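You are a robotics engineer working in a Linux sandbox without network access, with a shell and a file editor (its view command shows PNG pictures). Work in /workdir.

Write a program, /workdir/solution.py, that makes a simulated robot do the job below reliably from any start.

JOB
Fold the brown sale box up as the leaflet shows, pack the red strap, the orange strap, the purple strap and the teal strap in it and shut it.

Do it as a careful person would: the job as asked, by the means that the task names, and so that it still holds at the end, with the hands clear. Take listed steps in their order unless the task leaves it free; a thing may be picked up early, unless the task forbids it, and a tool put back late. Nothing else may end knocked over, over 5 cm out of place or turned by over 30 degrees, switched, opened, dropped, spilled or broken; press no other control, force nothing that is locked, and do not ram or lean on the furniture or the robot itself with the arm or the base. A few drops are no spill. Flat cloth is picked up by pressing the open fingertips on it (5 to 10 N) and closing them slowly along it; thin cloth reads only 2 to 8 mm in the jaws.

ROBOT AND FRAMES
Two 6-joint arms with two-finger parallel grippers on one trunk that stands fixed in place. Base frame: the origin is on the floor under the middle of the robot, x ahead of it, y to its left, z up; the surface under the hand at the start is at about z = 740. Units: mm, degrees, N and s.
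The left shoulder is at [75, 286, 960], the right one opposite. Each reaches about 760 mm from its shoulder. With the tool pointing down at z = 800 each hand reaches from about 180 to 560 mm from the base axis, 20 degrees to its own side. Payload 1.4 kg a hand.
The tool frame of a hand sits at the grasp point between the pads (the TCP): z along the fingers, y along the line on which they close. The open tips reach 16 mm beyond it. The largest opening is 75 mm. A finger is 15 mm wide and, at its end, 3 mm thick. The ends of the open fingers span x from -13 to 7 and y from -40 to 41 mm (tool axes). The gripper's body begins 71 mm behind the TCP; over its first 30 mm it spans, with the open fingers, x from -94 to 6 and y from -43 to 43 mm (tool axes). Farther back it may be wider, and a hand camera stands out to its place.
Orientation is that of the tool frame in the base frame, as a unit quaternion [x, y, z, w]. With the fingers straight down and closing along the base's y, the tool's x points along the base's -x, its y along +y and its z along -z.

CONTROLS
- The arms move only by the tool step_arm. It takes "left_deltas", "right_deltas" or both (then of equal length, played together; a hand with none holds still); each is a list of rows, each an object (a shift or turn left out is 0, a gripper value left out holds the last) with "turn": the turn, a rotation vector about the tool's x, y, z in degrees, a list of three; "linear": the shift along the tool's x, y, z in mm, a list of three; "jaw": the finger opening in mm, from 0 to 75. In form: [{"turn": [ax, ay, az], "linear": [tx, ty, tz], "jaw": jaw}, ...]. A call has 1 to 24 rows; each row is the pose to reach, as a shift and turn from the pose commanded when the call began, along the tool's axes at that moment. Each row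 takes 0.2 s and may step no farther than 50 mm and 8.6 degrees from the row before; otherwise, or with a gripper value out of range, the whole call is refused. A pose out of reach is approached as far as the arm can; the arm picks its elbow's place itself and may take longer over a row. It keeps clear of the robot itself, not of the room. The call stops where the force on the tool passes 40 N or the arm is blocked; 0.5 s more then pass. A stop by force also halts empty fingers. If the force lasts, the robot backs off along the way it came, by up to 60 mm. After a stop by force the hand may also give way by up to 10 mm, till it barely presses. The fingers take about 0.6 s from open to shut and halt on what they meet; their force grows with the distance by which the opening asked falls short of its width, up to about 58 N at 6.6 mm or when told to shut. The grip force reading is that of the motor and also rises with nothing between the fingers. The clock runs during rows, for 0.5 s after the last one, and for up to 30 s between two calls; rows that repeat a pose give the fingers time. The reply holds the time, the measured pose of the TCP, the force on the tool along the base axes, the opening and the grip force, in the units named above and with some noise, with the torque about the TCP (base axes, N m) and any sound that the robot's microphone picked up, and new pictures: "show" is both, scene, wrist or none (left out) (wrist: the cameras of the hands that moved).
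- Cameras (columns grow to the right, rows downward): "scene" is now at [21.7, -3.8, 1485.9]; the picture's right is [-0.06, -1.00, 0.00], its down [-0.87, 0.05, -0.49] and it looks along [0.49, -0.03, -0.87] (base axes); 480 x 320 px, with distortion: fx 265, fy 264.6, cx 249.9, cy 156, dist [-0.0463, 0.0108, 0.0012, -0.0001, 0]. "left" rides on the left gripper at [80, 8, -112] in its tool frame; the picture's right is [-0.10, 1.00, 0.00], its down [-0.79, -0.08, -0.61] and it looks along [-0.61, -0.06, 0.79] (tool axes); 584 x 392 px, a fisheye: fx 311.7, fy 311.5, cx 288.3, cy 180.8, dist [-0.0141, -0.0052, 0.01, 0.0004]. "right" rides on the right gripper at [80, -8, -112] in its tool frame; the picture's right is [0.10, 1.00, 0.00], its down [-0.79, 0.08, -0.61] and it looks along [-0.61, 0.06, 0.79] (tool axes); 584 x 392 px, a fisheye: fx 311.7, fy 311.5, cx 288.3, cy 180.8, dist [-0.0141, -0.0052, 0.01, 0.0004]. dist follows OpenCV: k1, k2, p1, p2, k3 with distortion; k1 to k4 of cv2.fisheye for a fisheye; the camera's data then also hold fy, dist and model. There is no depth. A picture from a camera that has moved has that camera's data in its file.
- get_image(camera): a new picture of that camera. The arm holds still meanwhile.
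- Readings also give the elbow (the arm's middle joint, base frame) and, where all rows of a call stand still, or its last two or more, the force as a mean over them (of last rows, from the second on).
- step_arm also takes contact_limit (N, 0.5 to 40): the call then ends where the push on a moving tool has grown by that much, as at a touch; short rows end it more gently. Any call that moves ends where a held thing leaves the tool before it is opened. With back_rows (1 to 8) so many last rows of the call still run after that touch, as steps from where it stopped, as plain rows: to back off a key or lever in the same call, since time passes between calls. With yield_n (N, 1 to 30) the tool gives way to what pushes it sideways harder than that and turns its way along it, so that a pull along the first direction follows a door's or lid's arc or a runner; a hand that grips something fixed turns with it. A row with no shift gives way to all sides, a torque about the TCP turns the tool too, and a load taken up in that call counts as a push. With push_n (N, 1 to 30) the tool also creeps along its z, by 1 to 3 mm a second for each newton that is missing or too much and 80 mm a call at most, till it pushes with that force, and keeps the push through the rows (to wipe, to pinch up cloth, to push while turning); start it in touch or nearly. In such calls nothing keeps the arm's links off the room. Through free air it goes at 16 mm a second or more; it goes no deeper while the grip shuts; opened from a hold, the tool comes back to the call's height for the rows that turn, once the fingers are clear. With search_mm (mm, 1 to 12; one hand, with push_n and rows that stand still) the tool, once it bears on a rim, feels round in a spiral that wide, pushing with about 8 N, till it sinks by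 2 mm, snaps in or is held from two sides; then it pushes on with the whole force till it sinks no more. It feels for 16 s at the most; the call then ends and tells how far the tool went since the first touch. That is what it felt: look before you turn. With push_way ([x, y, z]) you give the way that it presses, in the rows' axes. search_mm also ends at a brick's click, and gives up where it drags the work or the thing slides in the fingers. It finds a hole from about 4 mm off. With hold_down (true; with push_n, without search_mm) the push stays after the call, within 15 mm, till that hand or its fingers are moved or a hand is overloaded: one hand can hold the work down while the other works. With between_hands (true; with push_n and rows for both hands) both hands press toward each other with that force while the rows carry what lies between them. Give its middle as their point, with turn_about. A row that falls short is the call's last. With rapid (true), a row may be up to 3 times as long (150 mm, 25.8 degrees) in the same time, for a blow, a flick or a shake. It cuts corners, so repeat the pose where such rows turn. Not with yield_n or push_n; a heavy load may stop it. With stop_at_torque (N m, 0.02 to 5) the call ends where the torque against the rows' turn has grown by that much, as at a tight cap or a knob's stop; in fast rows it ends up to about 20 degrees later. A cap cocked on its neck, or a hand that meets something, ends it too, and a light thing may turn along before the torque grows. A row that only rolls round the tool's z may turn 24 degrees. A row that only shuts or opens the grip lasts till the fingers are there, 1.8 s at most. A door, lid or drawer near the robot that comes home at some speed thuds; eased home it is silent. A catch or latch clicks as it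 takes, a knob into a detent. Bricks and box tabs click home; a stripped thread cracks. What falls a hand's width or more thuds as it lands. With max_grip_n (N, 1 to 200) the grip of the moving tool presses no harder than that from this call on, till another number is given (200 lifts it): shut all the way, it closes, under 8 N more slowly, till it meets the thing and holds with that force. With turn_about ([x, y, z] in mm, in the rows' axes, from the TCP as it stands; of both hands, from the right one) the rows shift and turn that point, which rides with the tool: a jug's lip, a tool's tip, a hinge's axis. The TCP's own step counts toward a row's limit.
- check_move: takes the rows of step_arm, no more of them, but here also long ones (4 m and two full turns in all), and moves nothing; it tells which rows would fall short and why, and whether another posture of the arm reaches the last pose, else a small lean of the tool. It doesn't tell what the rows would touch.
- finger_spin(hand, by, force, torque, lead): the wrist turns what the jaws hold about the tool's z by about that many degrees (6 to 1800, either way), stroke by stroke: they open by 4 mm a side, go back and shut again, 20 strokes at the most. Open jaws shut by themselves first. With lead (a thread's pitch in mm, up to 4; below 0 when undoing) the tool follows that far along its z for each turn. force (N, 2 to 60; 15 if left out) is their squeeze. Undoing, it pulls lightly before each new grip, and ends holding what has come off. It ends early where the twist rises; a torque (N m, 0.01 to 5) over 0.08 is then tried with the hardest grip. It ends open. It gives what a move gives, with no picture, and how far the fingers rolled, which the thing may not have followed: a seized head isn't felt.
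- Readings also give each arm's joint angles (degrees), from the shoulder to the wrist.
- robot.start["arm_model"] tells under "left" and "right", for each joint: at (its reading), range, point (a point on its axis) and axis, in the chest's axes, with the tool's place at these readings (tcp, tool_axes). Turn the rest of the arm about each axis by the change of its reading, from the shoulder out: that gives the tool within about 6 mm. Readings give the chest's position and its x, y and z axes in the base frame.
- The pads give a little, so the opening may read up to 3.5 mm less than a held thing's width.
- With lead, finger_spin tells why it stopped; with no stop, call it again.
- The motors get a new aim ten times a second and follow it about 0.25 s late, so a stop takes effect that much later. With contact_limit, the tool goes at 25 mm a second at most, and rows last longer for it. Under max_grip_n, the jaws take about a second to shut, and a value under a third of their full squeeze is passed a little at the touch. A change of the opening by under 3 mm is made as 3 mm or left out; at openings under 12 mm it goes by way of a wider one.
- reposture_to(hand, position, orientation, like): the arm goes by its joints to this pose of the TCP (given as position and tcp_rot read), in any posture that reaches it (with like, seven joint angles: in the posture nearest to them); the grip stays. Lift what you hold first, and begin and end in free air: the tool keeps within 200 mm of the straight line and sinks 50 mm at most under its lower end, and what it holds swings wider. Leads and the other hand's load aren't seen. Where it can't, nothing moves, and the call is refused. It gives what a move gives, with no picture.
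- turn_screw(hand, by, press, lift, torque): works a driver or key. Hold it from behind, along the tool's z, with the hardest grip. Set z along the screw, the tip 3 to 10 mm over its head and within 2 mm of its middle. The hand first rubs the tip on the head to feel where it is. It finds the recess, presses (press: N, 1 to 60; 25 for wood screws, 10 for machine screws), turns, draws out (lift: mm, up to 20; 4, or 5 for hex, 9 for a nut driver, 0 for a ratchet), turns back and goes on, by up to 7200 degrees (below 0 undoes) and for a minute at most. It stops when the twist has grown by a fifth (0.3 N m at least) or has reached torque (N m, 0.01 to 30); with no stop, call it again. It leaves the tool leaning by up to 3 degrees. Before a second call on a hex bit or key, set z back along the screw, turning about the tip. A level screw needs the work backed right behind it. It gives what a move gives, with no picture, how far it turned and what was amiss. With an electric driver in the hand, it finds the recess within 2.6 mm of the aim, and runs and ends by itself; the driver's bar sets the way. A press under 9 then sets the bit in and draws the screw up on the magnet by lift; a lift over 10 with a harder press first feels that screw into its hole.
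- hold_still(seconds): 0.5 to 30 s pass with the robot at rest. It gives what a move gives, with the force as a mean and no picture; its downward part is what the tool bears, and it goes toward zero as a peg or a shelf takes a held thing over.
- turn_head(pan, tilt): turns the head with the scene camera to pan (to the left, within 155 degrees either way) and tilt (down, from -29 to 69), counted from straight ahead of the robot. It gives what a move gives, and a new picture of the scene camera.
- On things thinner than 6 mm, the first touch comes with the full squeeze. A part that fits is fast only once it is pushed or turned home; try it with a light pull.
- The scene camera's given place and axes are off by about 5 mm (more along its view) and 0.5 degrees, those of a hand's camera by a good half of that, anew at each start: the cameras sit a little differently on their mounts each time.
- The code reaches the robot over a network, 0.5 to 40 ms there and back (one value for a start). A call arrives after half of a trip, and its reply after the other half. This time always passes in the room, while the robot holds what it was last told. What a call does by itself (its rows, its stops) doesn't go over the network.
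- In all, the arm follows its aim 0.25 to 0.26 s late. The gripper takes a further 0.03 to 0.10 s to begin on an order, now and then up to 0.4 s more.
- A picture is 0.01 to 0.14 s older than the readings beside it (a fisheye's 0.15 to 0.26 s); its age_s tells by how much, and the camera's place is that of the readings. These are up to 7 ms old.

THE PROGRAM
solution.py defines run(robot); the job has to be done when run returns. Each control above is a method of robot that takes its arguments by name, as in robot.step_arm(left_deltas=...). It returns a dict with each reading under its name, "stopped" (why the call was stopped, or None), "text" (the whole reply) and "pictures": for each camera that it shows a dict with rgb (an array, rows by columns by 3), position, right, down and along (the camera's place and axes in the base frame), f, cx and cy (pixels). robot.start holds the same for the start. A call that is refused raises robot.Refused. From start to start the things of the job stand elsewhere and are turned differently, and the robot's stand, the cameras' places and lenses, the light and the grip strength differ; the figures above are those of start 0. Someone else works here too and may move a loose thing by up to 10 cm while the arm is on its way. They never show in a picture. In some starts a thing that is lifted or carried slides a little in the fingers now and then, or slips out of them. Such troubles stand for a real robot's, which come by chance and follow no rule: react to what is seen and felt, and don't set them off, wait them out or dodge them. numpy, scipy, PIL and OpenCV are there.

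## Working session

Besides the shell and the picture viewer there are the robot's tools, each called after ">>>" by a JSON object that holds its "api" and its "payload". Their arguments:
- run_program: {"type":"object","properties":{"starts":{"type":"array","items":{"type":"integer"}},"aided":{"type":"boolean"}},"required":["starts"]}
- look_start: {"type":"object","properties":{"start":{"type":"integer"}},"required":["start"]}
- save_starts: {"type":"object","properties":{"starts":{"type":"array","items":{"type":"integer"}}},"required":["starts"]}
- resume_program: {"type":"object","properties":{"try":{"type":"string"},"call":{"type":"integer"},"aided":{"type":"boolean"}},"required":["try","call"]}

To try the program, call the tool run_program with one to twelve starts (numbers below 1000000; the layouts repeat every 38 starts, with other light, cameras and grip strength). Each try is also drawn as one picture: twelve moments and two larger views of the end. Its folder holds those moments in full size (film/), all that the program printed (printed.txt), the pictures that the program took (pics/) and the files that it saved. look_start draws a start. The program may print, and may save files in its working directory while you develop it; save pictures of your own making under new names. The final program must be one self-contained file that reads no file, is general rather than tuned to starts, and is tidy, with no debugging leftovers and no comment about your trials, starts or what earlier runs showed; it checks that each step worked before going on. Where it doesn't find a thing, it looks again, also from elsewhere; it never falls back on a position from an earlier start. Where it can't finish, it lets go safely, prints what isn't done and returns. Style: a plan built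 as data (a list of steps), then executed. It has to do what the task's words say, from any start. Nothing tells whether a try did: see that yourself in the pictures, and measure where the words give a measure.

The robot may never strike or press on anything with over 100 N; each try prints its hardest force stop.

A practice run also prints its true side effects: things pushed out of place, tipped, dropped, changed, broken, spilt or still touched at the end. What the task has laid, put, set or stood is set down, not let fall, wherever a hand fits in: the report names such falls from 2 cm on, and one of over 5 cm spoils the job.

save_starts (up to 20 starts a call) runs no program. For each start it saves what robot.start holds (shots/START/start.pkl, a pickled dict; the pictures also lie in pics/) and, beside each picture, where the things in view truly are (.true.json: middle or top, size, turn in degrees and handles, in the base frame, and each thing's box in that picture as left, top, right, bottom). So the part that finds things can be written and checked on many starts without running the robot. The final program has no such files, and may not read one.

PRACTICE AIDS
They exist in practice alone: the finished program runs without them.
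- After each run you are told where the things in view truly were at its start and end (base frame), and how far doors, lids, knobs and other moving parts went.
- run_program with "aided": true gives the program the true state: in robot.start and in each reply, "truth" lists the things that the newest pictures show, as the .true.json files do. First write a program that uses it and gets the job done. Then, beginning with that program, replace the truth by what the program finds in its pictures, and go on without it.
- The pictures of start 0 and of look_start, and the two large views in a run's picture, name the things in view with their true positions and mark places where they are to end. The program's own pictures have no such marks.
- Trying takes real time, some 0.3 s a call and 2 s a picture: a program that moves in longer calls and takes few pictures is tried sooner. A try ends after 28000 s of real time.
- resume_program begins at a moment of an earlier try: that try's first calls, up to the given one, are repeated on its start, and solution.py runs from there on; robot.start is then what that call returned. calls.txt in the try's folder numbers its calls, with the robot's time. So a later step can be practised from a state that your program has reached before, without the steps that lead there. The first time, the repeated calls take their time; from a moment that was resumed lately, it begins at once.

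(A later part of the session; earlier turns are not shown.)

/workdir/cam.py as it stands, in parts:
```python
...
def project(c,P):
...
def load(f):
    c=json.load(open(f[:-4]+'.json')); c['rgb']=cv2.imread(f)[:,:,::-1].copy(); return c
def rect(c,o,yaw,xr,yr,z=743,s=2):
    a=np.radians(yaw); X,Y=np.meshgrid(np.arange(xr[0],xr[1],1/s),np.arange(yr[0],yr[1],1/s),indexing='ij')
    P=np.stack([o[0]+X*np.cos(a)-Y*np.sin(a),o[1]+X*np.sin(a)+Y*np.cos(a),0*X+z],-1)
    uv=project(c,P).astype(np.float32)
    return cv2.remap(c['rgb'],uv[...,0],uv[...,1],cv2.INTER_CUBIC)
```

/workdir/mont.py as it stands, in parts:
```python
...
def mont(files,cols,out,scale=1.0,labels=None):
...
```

```bash
cd /workdir; ls; cat lib1.py; cat ex.py
```

```text
cam.py
ex.py
geo.py
kin.py
last.sh
lib0.py
lib1.py
mont.py
pics
runs
shots
show.py
solution.py
start0
stiff.py
v
import numpy as np, cv2, json, pickle, os, time
from scipy.spatial.transform import Rotation as Rot, Slerp
np.set_printoptions(precision=1, suppress=True, linewidth=160)
def unit(v):
    v=np.asarray(v,float); return v/np.linalg.norm(v)
def rotv(axis,deg): return Rot.from_rotvec(unit(axis)*np.radians(deg)).as_matrix()
DOWN=np.array([[-1.,0,0],[0,1,0],[0,0,-1]])
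class Bot:
    def __init__(s,robot):
        s.r=robot; s.last=robot.start
        s.cmd={h:s.pose(h) for h in ('left','right')}
    def pose(s,h):
        return np.array(s.last[h+'_position'],float), Rot.from_quat(s.last[h+'_tcp_rot']).as_matrix()
    def rows(s,h,path):
        p0,R0=s.cmd[h]; out=[]
        for p,R,j in path:
            r={'linear':[float(x) for x in R0.T@(p-p0)],'turn':[float(x) for x in Rot.from_matrix(R0.T@R).as_rotvec(degrees=True)]}
            if j is not None: r['jaw']=float(j)
            out.append(r)
        return out
    def go(s,h,p,R=None,jaw=None,step=40,**kw):
        p0,R0=s.cmd[h]; p=np.array(p,float); R=R0 if R is None else R
        ang=np.degrees(Rot.from_matrix(R0.T@R).magnitude())
        n=int(max(1,np.ceil(np.linalg.norm(p-p0)/step),np.ceil(ang/8)))
        rv=Rot.from_matrix(R0.T@R).as_rotvec()
        path=[(p0+(p-p0)*k/n,R0@Rot.from_rotvec(rv*k/n).as_matrix(),jaw) for k in range(1,n+1)]
        for i in range(0,n,24):
            part=path[i:i+24]
            s.last=s.r.step_arm(**{h+'_deltas':s.rows(h,part)},**kw)
            s.cmd[h]=part[-1][:2]
            if s.last['stopped']:
                print('STOP',s.last['stopped']); s.cmd[h]=s.pose(h); break
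        return s.last
class Kin:
    def __init__(s,start,h):
        m=start['arm_model'][h]; k=[0,1,3,4,5,6]
        A=np.array(start['chest axes'],float).T; c=np.array(start['chest position'],float)
        s.at=np.array(m['at'])[k]; s.rng=np.array(m['range'])[k]
        s.pt=np.array(m['point'])[k]@A.T+c; s.ax=np.array(m['axis'])[k]@A.T
        s.ax/=np.linalg.norm(s.ax,axis=1)[:,None]
        s.p0=A@np.array(m['tcp'])+c; s.R0=Rot.from_matrix(A@np.array(m['tool_axes']).T).as_matrix()
    def fk(s,q,full=False):
        R=np.eye(3); t=np.zeros(3); P=[];X=[]
        Rs=Rot.from_rotvec(s.ax*np.radians(q-s.at)[:,None]).as_matrix()
        for i in range(6):
            P.append(R@s.pt[i]+t); X.append(R@s.ax[i])
            t=t+R@(s.pt[i]-Rs[i]@s.pt[i]); R=R@Rs[i]
        if full: return R@s.p0+t,R@s.R0,np.array(P),np.array(X)
        return R@s.p0+t,R@s.R0
    def ik(s,p,R,q=None):
        q=np.array([0,20,80,50,90,0.]) if q is None else np.array(q,float)
        for it in range(40):
            pp,RR,P,X=s.fk(q,True)
            e=np.r_[p-pp,200*Rot.from_matrix(R@RR.T).as_rotvec()]
            if np.linalg.norm(e)<0.05: break
            J=np.r_[np.cross(X,pp-P).T,200*X.T]
            d=np.degrees(np.linalg.solve(J.T@J+25*np.eye(6),J.T@e))
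            q=q+d*min(1,25/np.abs(d).max())
            q[2]=max(q[2],14)
        return q,np.linalg.norm(e),np.minimum(q-s.rng[:,0],s.rng[:,1]-q)
def Rz(d): return rotv([0,0,1],d)
def tool(az,toward=0,tilt=0):
    a=np.radians(toward)
    return rotv([np.sin(a),-np.cos(a),0],tilt)@Rz(az)@DOWN
TIP=np.array([-3.,0,16])
SHORT={'left front ear':'LFE','right front ear':'RFE','left back ear':'LBE','right back ear':'RBE','left side':'LS','right side':'RS','front wall':'FW','wall top':'WT','inner wall':'IW','back wall':'BW','lid':'LID','left lid wing':'LW','right lid wing':'RW','lid flap':'FL'}
class X(Bot):
    def __init__(s,robot):
        super().__init__(robot); s.K={h:Kin(robot.start,h) for h in s.cmd} if 'arm_model' in robot.start else None
        s.tr(robot.start,True); s.T={h:TIP.copy() for h in s.cmd}
    def tr(s,r,upd=False):
        out=[]
        for t in r.get('truth',[]):
            n=t['name'][15:]
            if t['name']=='brown sale box':
                out.insert(0,'box %d %d %d y%d t%d'%(*t['centre'],t['yaw'],t['tilt']))
                if upd: s.o=np.array(t['centre'][:2]+[740.]); s.yaw=t['yaw']; s.B=Rz(s.yaw)
            elif n in SHORT and 'now' in t and abs(t['now'])>0.6: out.append('%s %.0f'%(SHORT[n],t['now']))
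        return ' '.join(out)
    def W(s,p): return s.o+s.B@np.array(p,float)
    def tip(s,h):
        p,R=s.pose(h); return s.B.T@(p+R@s.T[h]-s.o)
    def path(s,h,pts,step=40,**kw):
        p0,R0=s.cmd[h]; t0=p0+R0@s.T[h]; rows=[]
        for pt in pts:
            t=s.W(pt[0]); R=R0 if len(pt)<2 or pt[1] is None else s.B@pt[1]; j=pt[2] if len(pt)>2 else None
            rv=Rot.from_matrix(R0.T@R).as_rotvec()
            n=int(max(1,np.ceil(np.linalg.norm(t-t0)/step),np.ceil(np.degrees(np.linalg.norm(rv))/8)))
            for k in range(1,n+1):
                Rk=R0@Rot.from_rotvec(rv*k/n).as_matrix(); rows.append((t0+(t-t0)*k/n-Rk@s.T[h],Rk,j))
            t0,R0=t,R
        for i in range(0,len(rows),24):
            part=rows[i:i+24]; k2=dict(kw)
            if i+24<len(rows): k2.pop('show',None)
            s.last=s.r.step_arm(**{h+'_deltas':s.rows(h,part)},**k2)
            s.cmd[h]=part[-1][:2]
            bad=[l for l in s.last['text'].split('\n') if 'reach' in l or 'sound' in l or 'heard' in l]
            if bad: print('  !!',bad)
            if s.last['stopped'] or any('reach' in l for l in bad):
                print('  STOP',s.last['stopped']); s.cmd[h]=s.pose(h); break
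        return s.last
    def log(s,h,tag=''):
        p,R=s.cmd[h]
        f=lambda v:'%.0f,%.0f,%.0f'%tuple(v)
        print(tag,h[0],f(s.B.T@(p+R@s.T[h]-s.o)),'tip %.1f,%.1f,%.1f'%tuple(s.tip(h)),'F',f(s.B.T@np.array(s.last[h+'_force'])),'w%.0f'%s.last[h+'_grip_width'],s.tr(s.last))
    def mv(s,h,p,R=None,jaw=None,tag='',**kw):
        s.path(h,[(p,R,jaw)],**kw); s.log(h,tag)
    def look(s,cam='scene',upd=False):
        r=s.r.get_image(camera=cam); print('   look',cam,s.tr(r,upd)); return r
up=np.array([0,0,1.])
def A(b): return b.tr(b.last).split('t0')[-1]
def stroke(b,h,sx,y,d,angs,grip=10,lean=10,press=26,th0=0,hold=0):
    b.tr(b.last,True)
    az=90 if h=='right' else -90
    R=tool(az,az,lean); Rt=lambda a:rotv([0,1,0],-sx*a)@R
    n=np.array([-sx,0,0.]); sg=np.sign(R[:,1]@n)
    T=lambda w:np.array([-3,sg*w/2,16])
    b.T[h]=T(75)
    p=np.array([sx*(81.5-d),y,0.])
    b.path(h,[(p+65*up,Rt(th0),75),(p+20*up,)])
    b.path(h,[(p-press*up,)],step=5)
    s='d%d tip %s'%(d,b.tip(h))
    for a in angs:
        if isinstance(a,tuple):
            b.T[h]=T(a[1]); b.path(h,[(p-press*up,Rt(a[0]),a[1])]*2,step=8,max_grip_n=grip)
        else:
            b.T[h]=T(b.last[h+'_grip_width']*0.9); b.path(h,[(p-press*up,Rt(a),0)],max_grip_n=grip)
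        s+=' | %s w%.0f F%.0f%s'%(a,b.last[h+'_grip_width'],b.last[h+'_force'][2],A(b))
    if hold: b.r.hold_still(seconds=hold)
    b.look(h)
    b.T[h]=T(75)
    b.path(h,[(p-press*up,None,75)]*4)
    b.path(h,[(p+10*up,Rt(th0)),(p+65*up,)])
    print(s,'| rest',b.tr(b.last))
```

```bash
cd /workdir; cat cam.py show.py mont.py last.sh; ls runs; ls start0 start0/pics; cat start0/pics/000_scene.true.json | head -100
```

```text
import numpy as np,cv2,json
def project(c,P):
    P=np.asarray(P,float); d=P-np.array(c['position'])
    x,y,z=d@np.array(c['right']),d@np.array(c['down']),d@np.array(c['along'])
    k=c['dist']
    if c['model']=='fisheye':
        r=np.hypot(x,y)+1e-9; th=np.arctan2(r,z); t2=th*th
        s=th*(1+t2*(k[0]+t2*(k[1]+t2*(k[2]+t2*k[3]))))/r
        u,v=x*s,y*s
    else:
        a,b=x/z,y/z; r2=a*a+b*b; g=1+r2*(k[0]+r2*(k[1]+r2*k[4]))
        u=a*g+2*k[2]*a*b+k[3]*(r2+2*a*a); v=b*g+k[2]*(r2+2*b*b)+2*k[3]*a*b
    return np.stack([c['cx']+c['f']*u,c['cy']+c['fy']*v],-1)
def load(f):
    c=json.load(open(f[:-4]+'.json')); c['rgb']=cv2.imread(f)[:,:,::-1].copy(); return c
def rect(c,o,yaw,xr,yr,z=743,s=2):
    a=np.radians(yaw); X,Y=np.meshgrid(np.arange(xr[0],xr[1],1/s),np.arange(yr[0],yr[1],1/s),indexing='ij')
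    P=np.stack([o[0]+X*np.cos(a)-Y*np.sin(a),o[1]+X*np.sin(a)+Y*np.cos(a),0*X+z],-1)
    uv=project(c,P).astype(np.float32)
    return cv2.remap(c['rgb'],uv[...,0],uv[...,1],cv2.INTER_CUBIC)
import sys,glob,cv2,os
from mont import mont
# usage: show.py run cam idx-slice cols scale [crop x0,y0,x1,y1]
run=sys.argv[1]; run=sorted(glob.glob('runs/*'))[-1] if run=='-' else glob.glob('runs/'+run+'*')[0]
fs=[f for f in sorted(glob.glob(run+'/pics/*.png'),key=lambda f:int(os.path.basename(f).split('_')[0])) if any(c in os.path.basename(f) for c in sys.argv[2].split(','))]
sel=sys.argv[3]
fs=eval('fs[%s]'%sel) if ':' in sel else [fs[int(i)] for i in sel.split(',')]
ims=[cv2.imread(f) for f in fs]
if len(sys.argv)>6:
    x0,y0,x1,y1=map(int,sys.argv[6].split(',')); ims=[i[y0:y1,x0:x1] for i in ims]
mont(ims,int(sys.argv[4]),'v/a.png',float(sys.argv[5]),[os.path.basename(f)[:-4] for f in fs])
import sys,cv2,numpy as np
def mont(files,cols,out,scale=1.0,labels=None):
    ims=[cv2.imread(f) if isinstance(f,str) else f for f in files]
    ims=[cv2.resize(i,None,fx=scale,fy=scale,interpolation=cv2.INTER_CUBIC if scale>1 else cv2.INTER_AREA) for i in ims]
    h=max(i.shape[0] for i in ims); w=max(i.shape[1] for i in ims)
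    rows=(len(ims)+cols-1)//cols
    M=np.zeros((rows*h,cols*w,3),np.uint8)
    for k,i in enumerate(ims):
        if labels: cv2.putText(i,str(labels[k]),(4,16),0,0.55,(0,255,255),2)
        M[k//cols*h:k//cols*h+i.shape[0],k%cols*w:k%cols*w+i.shape[1]]=i
    cv2.imwrite(out,M)
if __name__=='__main__':
    out,cols,scale=sys.argv[1],int(sys.argv[2]),float(sys.argv[3])
    fs=sys.argv[4:]
    mont(fs,cols,out,scale,[f.split('/')[-1][:-4] for f in fs])
#!/bin/bash
# prints newest run dir
ls -d /workdir/runs/* | sort | tail -1
003_start0
004_start0
005_start4
006_start4
007_start4
008_start4
009_start4
010_start4
011_start4
012_start4
013_start4
014_start15
015_start4
016_start4
017_start4
018_start4
019_start4
start0:
pics

start0/pics:
000_left.json
000_left.png
000_right.json
000_right.png
000_scene.json
000_scene.pngcat: start0/pics/000_scene.true.json: No such file or directory
```

View /workdir/start0/pics/000_scene.png

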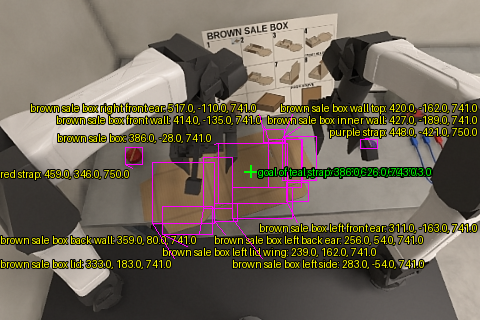

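```bash
cd /workdir; ls shots/4 shots/4/pics; python3 - <<'E'
import json,pickle
t=json.load(open('shots/4/pics/'+[f for f in __import__('os').listdir('shots/4/pics') if 'scene.true' in f][0]))
for x in (t if isinstance(t,list) else t['things']): print(x)
s=pickle.load(open('shots/4/start.pkl','rb'))
print(s.keys()); print(s['arm_model']['right']); print({k:v for k,v in s['pictures']['right'].items() if k!='rgb'})
E
ls v; ls runs/019_start4 runs/003_start0/pics
```

```text
shots/4:
pics
start.pkl

shots/4/pics:
000_left.json
000_left.png
000_left.true.json
000_right.json
000_right.png
000_right.true.json
000_scene.json
000_scene.png
000_scene.true.json
{'name': 'brown sale box', 'centre': [377.0, -51.0, 741.0], 'size': [163.0, 173.0, 3.0], 'yaw': -4.0, 'tilt': 0, 'foot_top_z': [740.0, 743.0], 'box': [227, 132, 284, 180]}
{'name': 'red strap', 'centre': [252.0, 300.0, 750.0], 'size': [50.0, 50.0, 20.0], 'yaw': 112.0, 'tilt': 0, 'foot_top_z': [740.0, 760.0], 'box': [129, 194, 148, 212]}
{'name': 'brown sale box inside', 'top': [377.0, -49.0, 743.0], 'size': [136.0, 136.0], 'yaw': -4.0}
{'name': 'orange strap', 'centre': [444.0, 344.0, 750.0], 'size': [50.0, 50.0, 20.0], 'yaw': 3.0, 'tilt': 0, 'foot_top_z': [740.0, 760.0], 'box': [122, 139, 140, 155]}
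{'name': 'purple strap', 'centre': [552.0, -445.0, 750.0], 'size': [50.0, 50.0, 20.0], 'yaw': -88.0, 'tilt': 0, 'foot_top_z': [740.0, 760.0], 'box': [351, 94, 368, 109]}
{'name': 'teal strap', 'centre': [548.0, -303.0, 750.0], 'size': [50.0, 50.0, 20.0], 'yaw': -80.0, 'tilt': 0, 'foot_top_z': [740.0, 760.0]}
{'name': 'brown sale box wall top', 'centre': [368.0, -190.0, 741.0], 'moves': 'turns', 'axis': [-1.0, 0.07, 0.0], 'pivot': [368.0, -186.0, 741.0], 'now': -0.0, 'shut_open': [90.0, 0.0], 'box': [294, 133, 301, 178]}
{'name': 'brown sale box inner wall', 'centre': [366.0, -217.0, 741.0], 'handles': [[365.0, -233.0, 741.0]], 'moves': 'turns', 'axis': [-1.0, 0.07, 0.0], 'pivot': [368.0, -193.0, 741.0], 'now': 0.0, 'shut_open': [90.0, 0.0], 'box': [296, 133, 317, 178]}
{'name': 'brown sale box front wall', 'centre': [370.0, -162.0, 741.0], 'moves': 'turns', 'axis': [-1.0, 0.07, 0.0], 'pivot': [371.0, -138.0, 741.0], 'now': -0.0, 'shut_open': [90.0, 0.0], 'box': [280, 132, 300, 180]}
{'name': 'brown sale box left lid wing', 'centre': [296.0, 175.0, 741.0], 'handles': [[283.0, 187.0, 741.0]], 'moves': 'turns', 'axis': [0.07, 1.0, 0.0], 'pivot': [315.0, 171.0, 741.0], 'now': 0.0, 'shut_open': [90.0, 0.0], 'box': [160, 180, 209, 194]}
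{'name': 'brown sale box left back ear', 'centre': [279.0, 66.0, 741.0], 'handles': [[290.0, 87.0, 741.0]], 'moves': 'turns', 'axis': [1.0, -0.07, 0.0], 'pivot': [276.0, 39.0, 741.0], 'now': 0.0, 'shut_open': [90.0, 0.0], 'box': [209, 181, 228, 196]}
{'name': 'brown sale box left front ear', 'centre': [264.0, -156.0, 741.0], 'handles': [[272.0, -180.0, 741.0]], 'moves': 'turns', 'axis': [-1.0, 0.07, 0.0], 'pivot': [265.0, -127.0, 741.0], 'now': -0.0, 'shut_open': [90.0, 0.0], 'box': [282, 179, 303, 194]}
{'name': 'brown sale box lid', 'centre': [391.0, 166.0, 741.0], 'moves': 'turns', 'axis': [1.0, -0.07, 0.0], 'pivot': [386.0, 84.0, 741.0], 'now': 0.0, 'shut_open': [90.0, 0.0], 'box': [158, 136, 212, 181]}
{'name': 'brown sale box back wall', 'centre': [384.0, 60.0, 741.0], 'moves': 'turns', 'axis': [1.0, -0.07, 0.0], 'pivot': [383.0, 35.0, 741.0], 'now': -0.0, 'shut_open': [90.0, 0.0], 'box': [211, 134, 227, 181]}
{'name': 'brown sale box right front ear', 'centre': [475.0, -170.0, 741.0], 'handles': [[470.0, -193.0, 741.0]], 'moves': 'turns', 'axis': [-1.0, 0.07, 0.0], 'pivot': [478.0, -141.0, 741.0], 'now': -0.0, 'shut_open': [90.0, 0.0], 'box': [277, 121, 296, 132]}
{'name': 'brown sale box left side', 'centre': [271.0, -44.0, 741.0], 'moves': 'turns', 'axis': [0.07, 1.0, 0.0], 'pivot': [296.0, -46.0, 741.0], 'now': 0.0, 'shut_open': [90.0, 0.0], 'box': [227, 179, 284, 196]}
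dict_keys(['stopped', 'text', 'time_s', 'left_position', 'left_tcp_rot', 'left_force', 'left_torque', 'left_grip_width', 'left_grasp_force', 'left_joint angles', 'left_elbow', 'right_position', 'right_tcp_rot', 'right_force', 'right_torque', 'right_grip_width', 'right_grasp_force', 'right_joint angles', 'right_elbow', 'chest position', 'chest axes', 'head pan, tilt', 'pictures', 'arm_model'])
{'at': [17.85, 15.87, 0.0, 92.8, 70.85, 89.46, 17.67], 'range': [[-148.0, 173.0], [-88.0, 118.0], [0.0, 0.0], [2.0, 175.0], [-88.0, 88.0], [2.0, 178.0], [-118.0, 118.0]], 'point': [[60.0, -300.0, -40.9], [79.0, -293.8, 0.0], [79.0, -293.8, 0.0], [147.8, -271.7, 253.9], [387.0, -194.7, 232.3], [425.2, -182.4, 158.7], [387.7, -194.1, 123.0]], 'axis': [[0.0, 0.0, 1.0], [-0.3065, 0.9519, 0.0], [0.0, 0.0, 0.0], [-0.3065, 0.9519, 0.0], [-0.3065, 0.9519, 0.0], [-0.9519, -0.3064, -0.0082], [0.005, 0.0114, -0.9999]], 'slides': [False, False, False, False, False, False, False], 'tcp': [344.4, -192.8, -8.2], 'tool_axes': [[-1.0, -0.0031, -0.005], [-0.0031, 0.9999, 0.0114], [0.005, 0.0114, -0.9999]]}
{'position': array([ 263.9, -202.2, 1063.6]), 'right': array([-0.099 ,  0.9951,  0.0119]), 'down': array([0.7849, 0.0707, 0.6156]), 'along': array([ 0.6116,  0.0702, -0.788 ]), 'f': 311.7, 'cx': 288.3, 'cy': 180.8, 'fy': 311.5, 'dist': array([-0.0141, -0.0052,  0.01  ,  0.0004]), 'model': 'fisheye', 'age_s': 0.189}
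a.png
b.png
runs/003_start0/pics:
000_left.json
000_left.png
000_right.json
000_right.png
000_scene.json
000_scene.png
002_right.json
002_right.png
003_right.json
003_right.png
004_right.json
004_right.png
005_right.json
005_right.png
009_scene.json
009_scene.png

runs/019_start4:
calls.txt
film
film.png
log.pkl
pics
printed.txt
solution.py
```

```bash
cd /workdir; ls runs/004_start0/pics pics; python3 show.py 004 right,left : 3 0.7
```

```text
pics:

runs/004_start0/pics:
000_left.json
000_left.png
000_right.json
000_right.png
000_scene.json
000_scene.png
002_right.json
002_right.png
003_right.json
003_right.png
005_right.json
005_right.png
006_right.json
006_right.png
007_right.json
007_right.png
011_scene.json
011_scene.png
```

View /workdir/v/a.png

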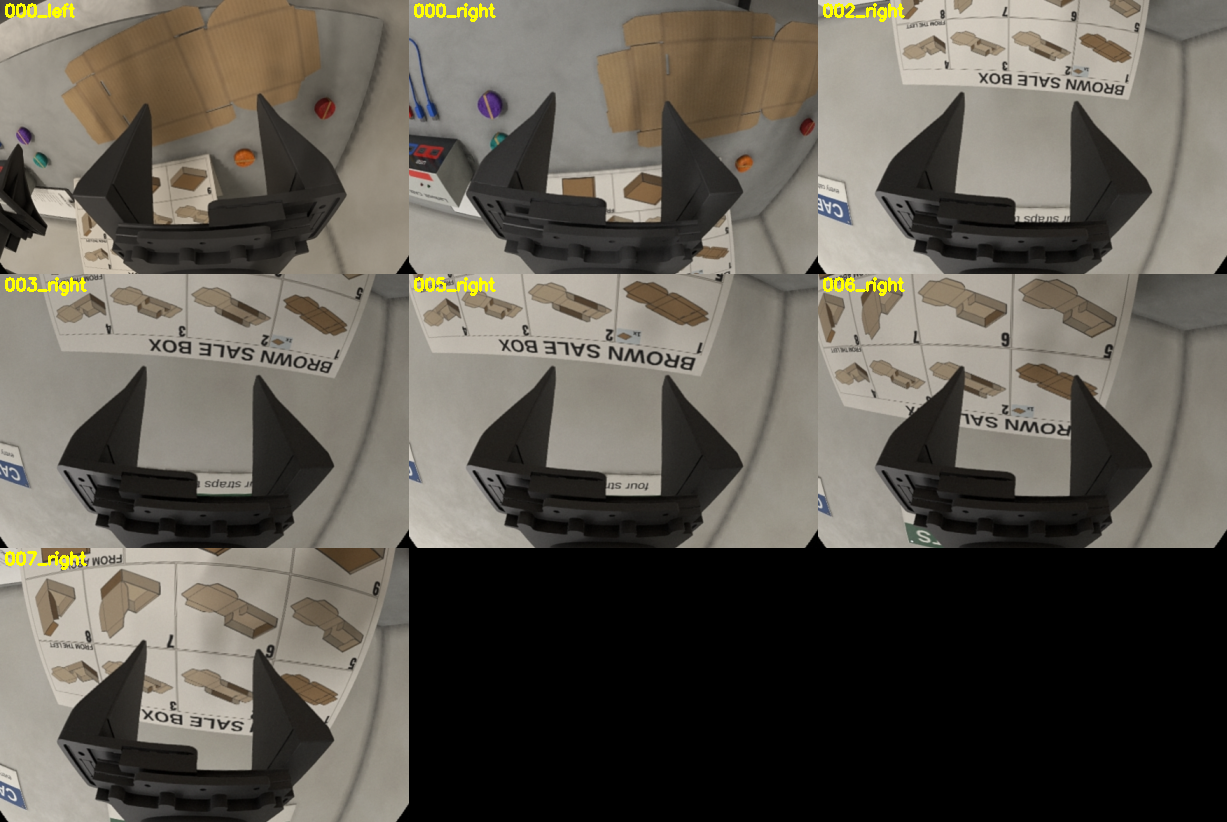

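```bash
cd /workdir; cat > t1.py <<'E'
from cam import *
import glob
from mont import mont
ims=[]
for s in range(38):
    t=json.load(open(f'shots/{s}/pics/000_scene.true.json')); t=t if isinstance(t,list) else t['things']
    b=[x for x in t if x['name']=='brown sale box'][0]
    c=load(f'shots/{s}/pics/000_scene.png')
    im=rect(c,(0,0),0,(100,900),(-700,700),740,0.2)[::-1,::-1,::-1].copy()
    for x in (200,300,400,500,600,700): cv2.line(im,(0,int((900-x)*.2)),(12,int((900-x)*.2)),(0,0,255),1)
    ims.append(im)
mont(ims,5,'v/a.png',1.0,list(range(38)))
E
python3 t1.py
```

```text
(no output)
```

View /workdir/v/a.png

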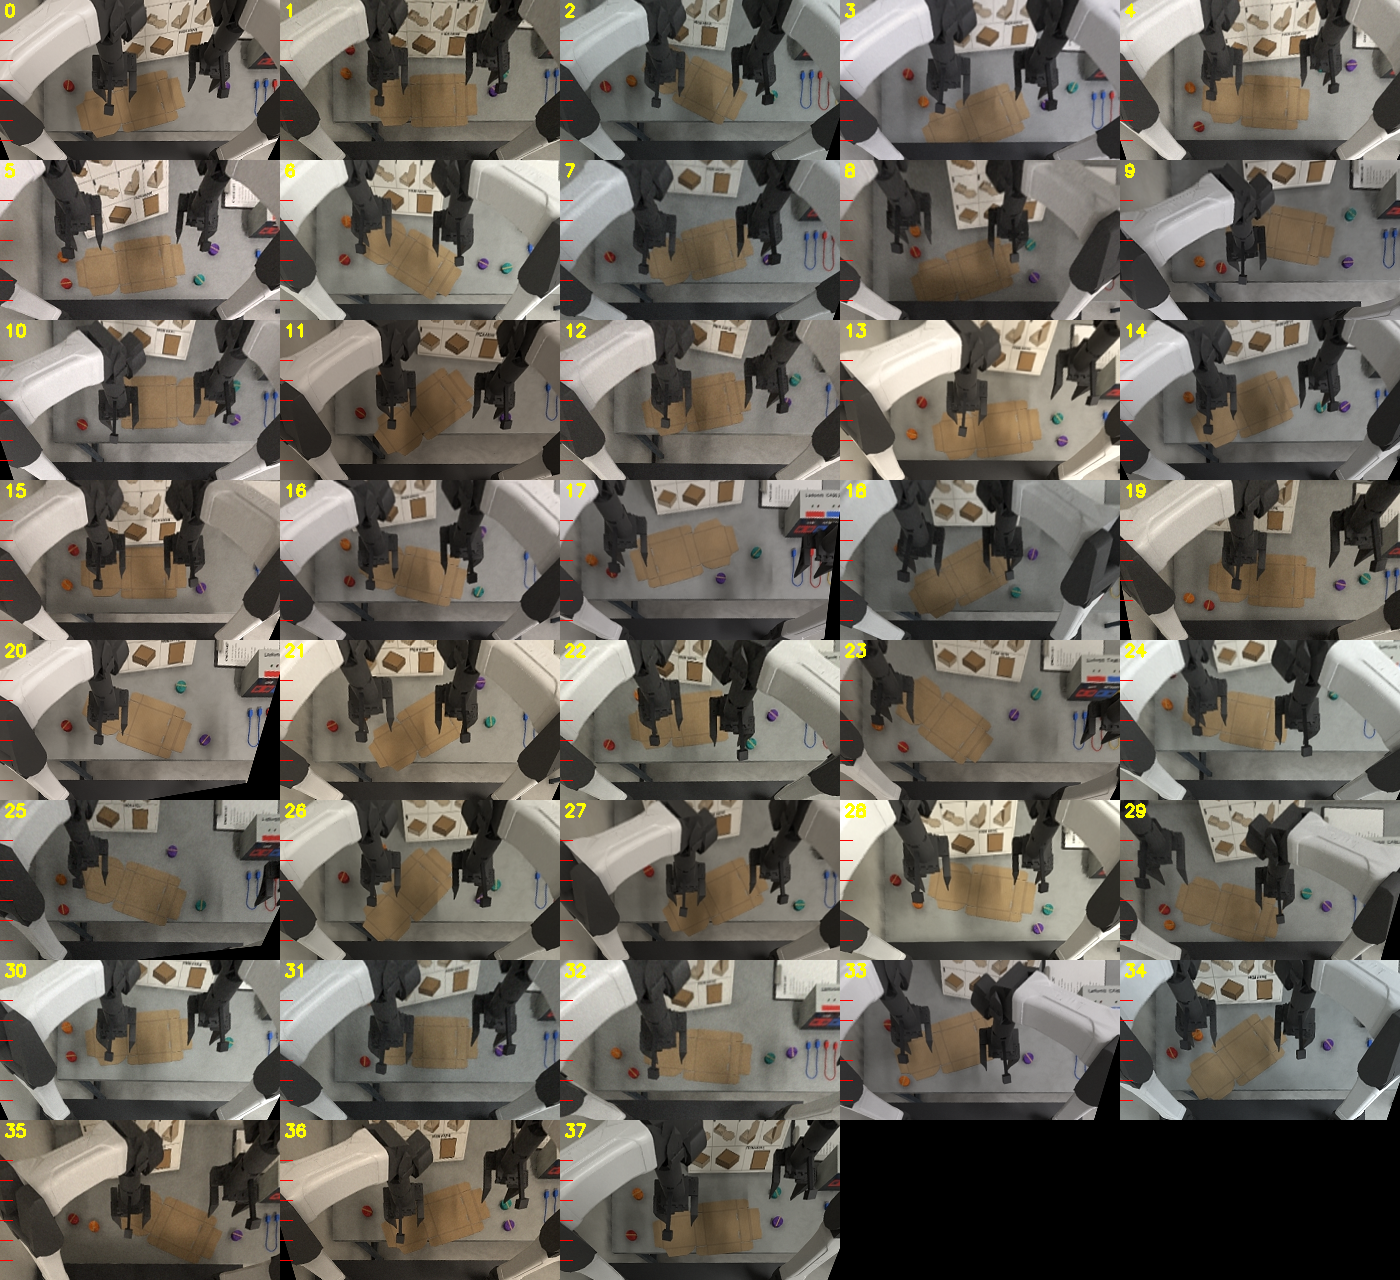

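```bash
cd /workdir; cat > t2.py <<'E'
from cam import *
from scipy.spatial.transform import Rotation as Rot
from scipy.optimize import least_squares
from scipy.ndimage import map_coordinates, gaussian_filter
import sys
def brown(rgb):
    f=rgb.astype(np.float32); return (f[...,0]-f[...,2])/(f.sum(-1)+30)*3
half=[(0,-189),(76,-189),(76,-143),(81,-140),(131,-140),(131,138),(81,138),(118,150),(118,295),(77,299),(70,339),(0,339)]
segs=[((-70,-189),(70,-189)),((76,-185),(76,-148)),((88,-141),(120,-141)),((131,-125),(131,125)),((118,175),(118,280)),((-60,339),(60,339)),((88,138),(118,138))]
segs+= [((-b[0],b[1]),(-a[0],a[1])) for a,b in segs if a[0]>0]
P=[];N=[]
for a,b in segs:
    a=np.array(a,float);b=np.array(b,float);n=int(np.linalg.norm(b-a)/5)
    d=(b-a)/np.linalg.norm(b-a); nn=np.array([d[1],-d[0]])
    if nn@((a+b)/2-[0,60 if abs(d[0])<.5 else 0])<0: nn=-nn
    for t in np.linspace(0,1,n): P.append([*(a+(b-a)*t),1.5]);N.append([*nn,0])
P=np.array(P);N=np.array(N)
acc=[];
for s in range(38):
  t=json.load(open(f'shots/{s}/pics/000_scene.true.json')); t=t if isinstance(t,list) else t['things']
  b=[x for x in t if x['name']=='brown sale box'][0]
  B=Rot.from_euler('z',b['yaw'],degrees=True).as_matrix(); o=np.array(b['centre'][:2]+[740.])
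  for h in ('left','right'):
    c=load(f'shots/{s}/pics/000_{h}.png'); br=gaussian_filter(brown(c['rgb']),0.7); g=c['rgb'].astype(float).mean(-1)
    R0=B.T@np.array([c['right'],c['down'],c['along']]).T; p0=B.T@(np.array(c['position'])-o)
    def cam(x):
        R=Rot.from_rotvec(x[:3]/300).as_matrix()@R0
        return dict(c,position=p0+x[3:],right=R[:,0],down=R[:,1],along=R[:,2])
    x=np.zeros(6)
    for rng in (30,20,10,5,3,3):
        cc=cam(x); uv=project(cc,P); n=project(cc,P+N)-uv; n/=np.linalg.norm(n,axis=1)[:,None]
        ts=np.arange(-rng-3,rng+3.1,.25); S=uv[:,None]+n[:,None]*ts[None,:,None]
        v=map_coordinates(br,[S[...,1],S[...,0]],order=1,cval=np.nan); gg=map_coordinates(g,[S[...,1],S[...,0]],order=1,cval=0)
        r=v[:,:-12]-v[:,12:]; r[(gg[:,12:]<60)|np.isnan(r)]=-1
        k=r.argmax(1); ok=(r.max(1)>.25)&(k>0)&(k<r.shape[1]-1); tt=ts[6:-6][k]
        Q=uv+n*tt[:,None]
        if ok.sum()<60: break
        f=lambda x:np.r_[((project(cam(x),P[ok])-Q[ok])*n[ok]).sum(1),x/20]
        x=least_squares(f,x,loss='cauchy',f_scale=max(1,rng/4)).x
    else:
        res=f(x)[:-6]; print(s,h,ok.sum(),np.round(np.degrees(x[:3]/300),1),np.round(x[3:],1),'%.2f'%np.median(abs(res)))
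        if ok.sum()>150 and np.median(abs(res))<.6:
            im=rect(cam(x),(0,0),0,(-145,145),(-205,350),3,3).astype(np.float32)
            X,Y=np.meshgrid(np.arange(-145,145,1/3),np.arange(-205,350,1/3),indexing='ij')
            D=np.stack([X,Y,0*X],-1)-cam(x)['position']; cs=-D[...,2]/np.linalg.norm(D,axis=-1)
            w=cv2.erode((cv2.GaussianBlur(im.mean(-1),(0,0),4)>60).astype(np.uint8),np.ones((25,25)))*cs**10
            m=np.median(im[(w>0)&(abs(X)<120)&(abs(Y)<120)],axis=0)
            if np.isfinite(m).all(): acc.append((im/m*[150,112,75]*w[...,None],w))
            if len(acc)>1: acc=[(acc[0][0]+acc[1][0],acc[0][1]+acc[1][1])]
im=acc[0][0]/(acc[0][1][...,None]+1e-9)
np.save('v/blank.npy',im); cv2.imwrite('v/a.png',np.clip(im*1.3,0,255)[:,:,::-1].astype(np.uint8))
E
python3 t2.py | awk 'NR%3==0'
```

```text
1 left 127 [-0.9 -3.3 -1.1] [-7.1 -7.  -5. ] 0.31
2 right 175 [-0.3 -0.4  1.7] [-5.  -1.3 -0.8] 0.27
4 left 156 [ 0.7  1.2 -2.4] [-0.7  4.8  2.1] 0.48
5 right 99 [ 1.7 -7.5 -4.8] [-20.4  11.4 -27.6] 0.47
7 left 170 [-1.  -4.9 -2.7] [-17.5  -4.7  -5.9] 0.31
8 right 99 [-0.9 -0.  -1. ] [ 4.5  1.  -8. ] 0.54
10 left 174 [-0.9  0.6  2.8] [ 0.6  5.3 -6.9] 0.41
11 right 118 [-0.1 -1.8 -2.1] [ -3.5   2.  -10.9] 0.45
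13 left 153 [ 3.1 -0.9  0.1] [-8.1  0.4  4. ] 0.26
15 left 147 [-0.7 -1.3  1.5] [-7.2 -3.5 -6.9] 0.43
16 right 143 [-2.2 -2.4  2.8] [-5.   4.4 -1.8] 0.49
19 left 136 [ 2.9  0.5 -2.3] [ 3.1  4.8 -1.9] 0.25
20 right 165 [-1.8 -4.5  0.8] [-14.3  -4.   -0.8] 0.31
22 left 183 [-2.8 -3.5  5.5] [-13.5 -12.3  -7.2] 0.31
23 right 105 [ 0.2 -0.4 -0.2] [ 1.5 -2.9  8.3] 0.21
25 left 145 [0.8 2.5 0.4] [ 3.8  1.  -1.9] 0.52
27 left 151 [ 4.4 -1.1  2.1] [ 4.3 -6.6 -3.6] 0.50
28 right 175 [ 0.5 -3.5  1.3] [-11.3   2.1 -12. ] 0.29
30 left 168 [ 1.2 -1.1 -0.6] [-3.1 -5.5 -6.7] 0.29
31 right 157 [ 1.3 -2.5 -0.1] [-12.2   2.3  -7.5] 0.38
33 left 170 [-0.7 -2.1  4.9] [ -5.9 -10.1  -2.7] 0.26
34 right 86 [ 0.6  0.6 -2.3] [-0.5 -2.3 -6.2] 0.50
36 left 119 [-1.1 -2.4  4. ] [-16.5 -11.4   3.8] 0.40
37 right 101 [-1.9  1.6 -4.5] [-4.4 22.1  4.3] 0.49
```

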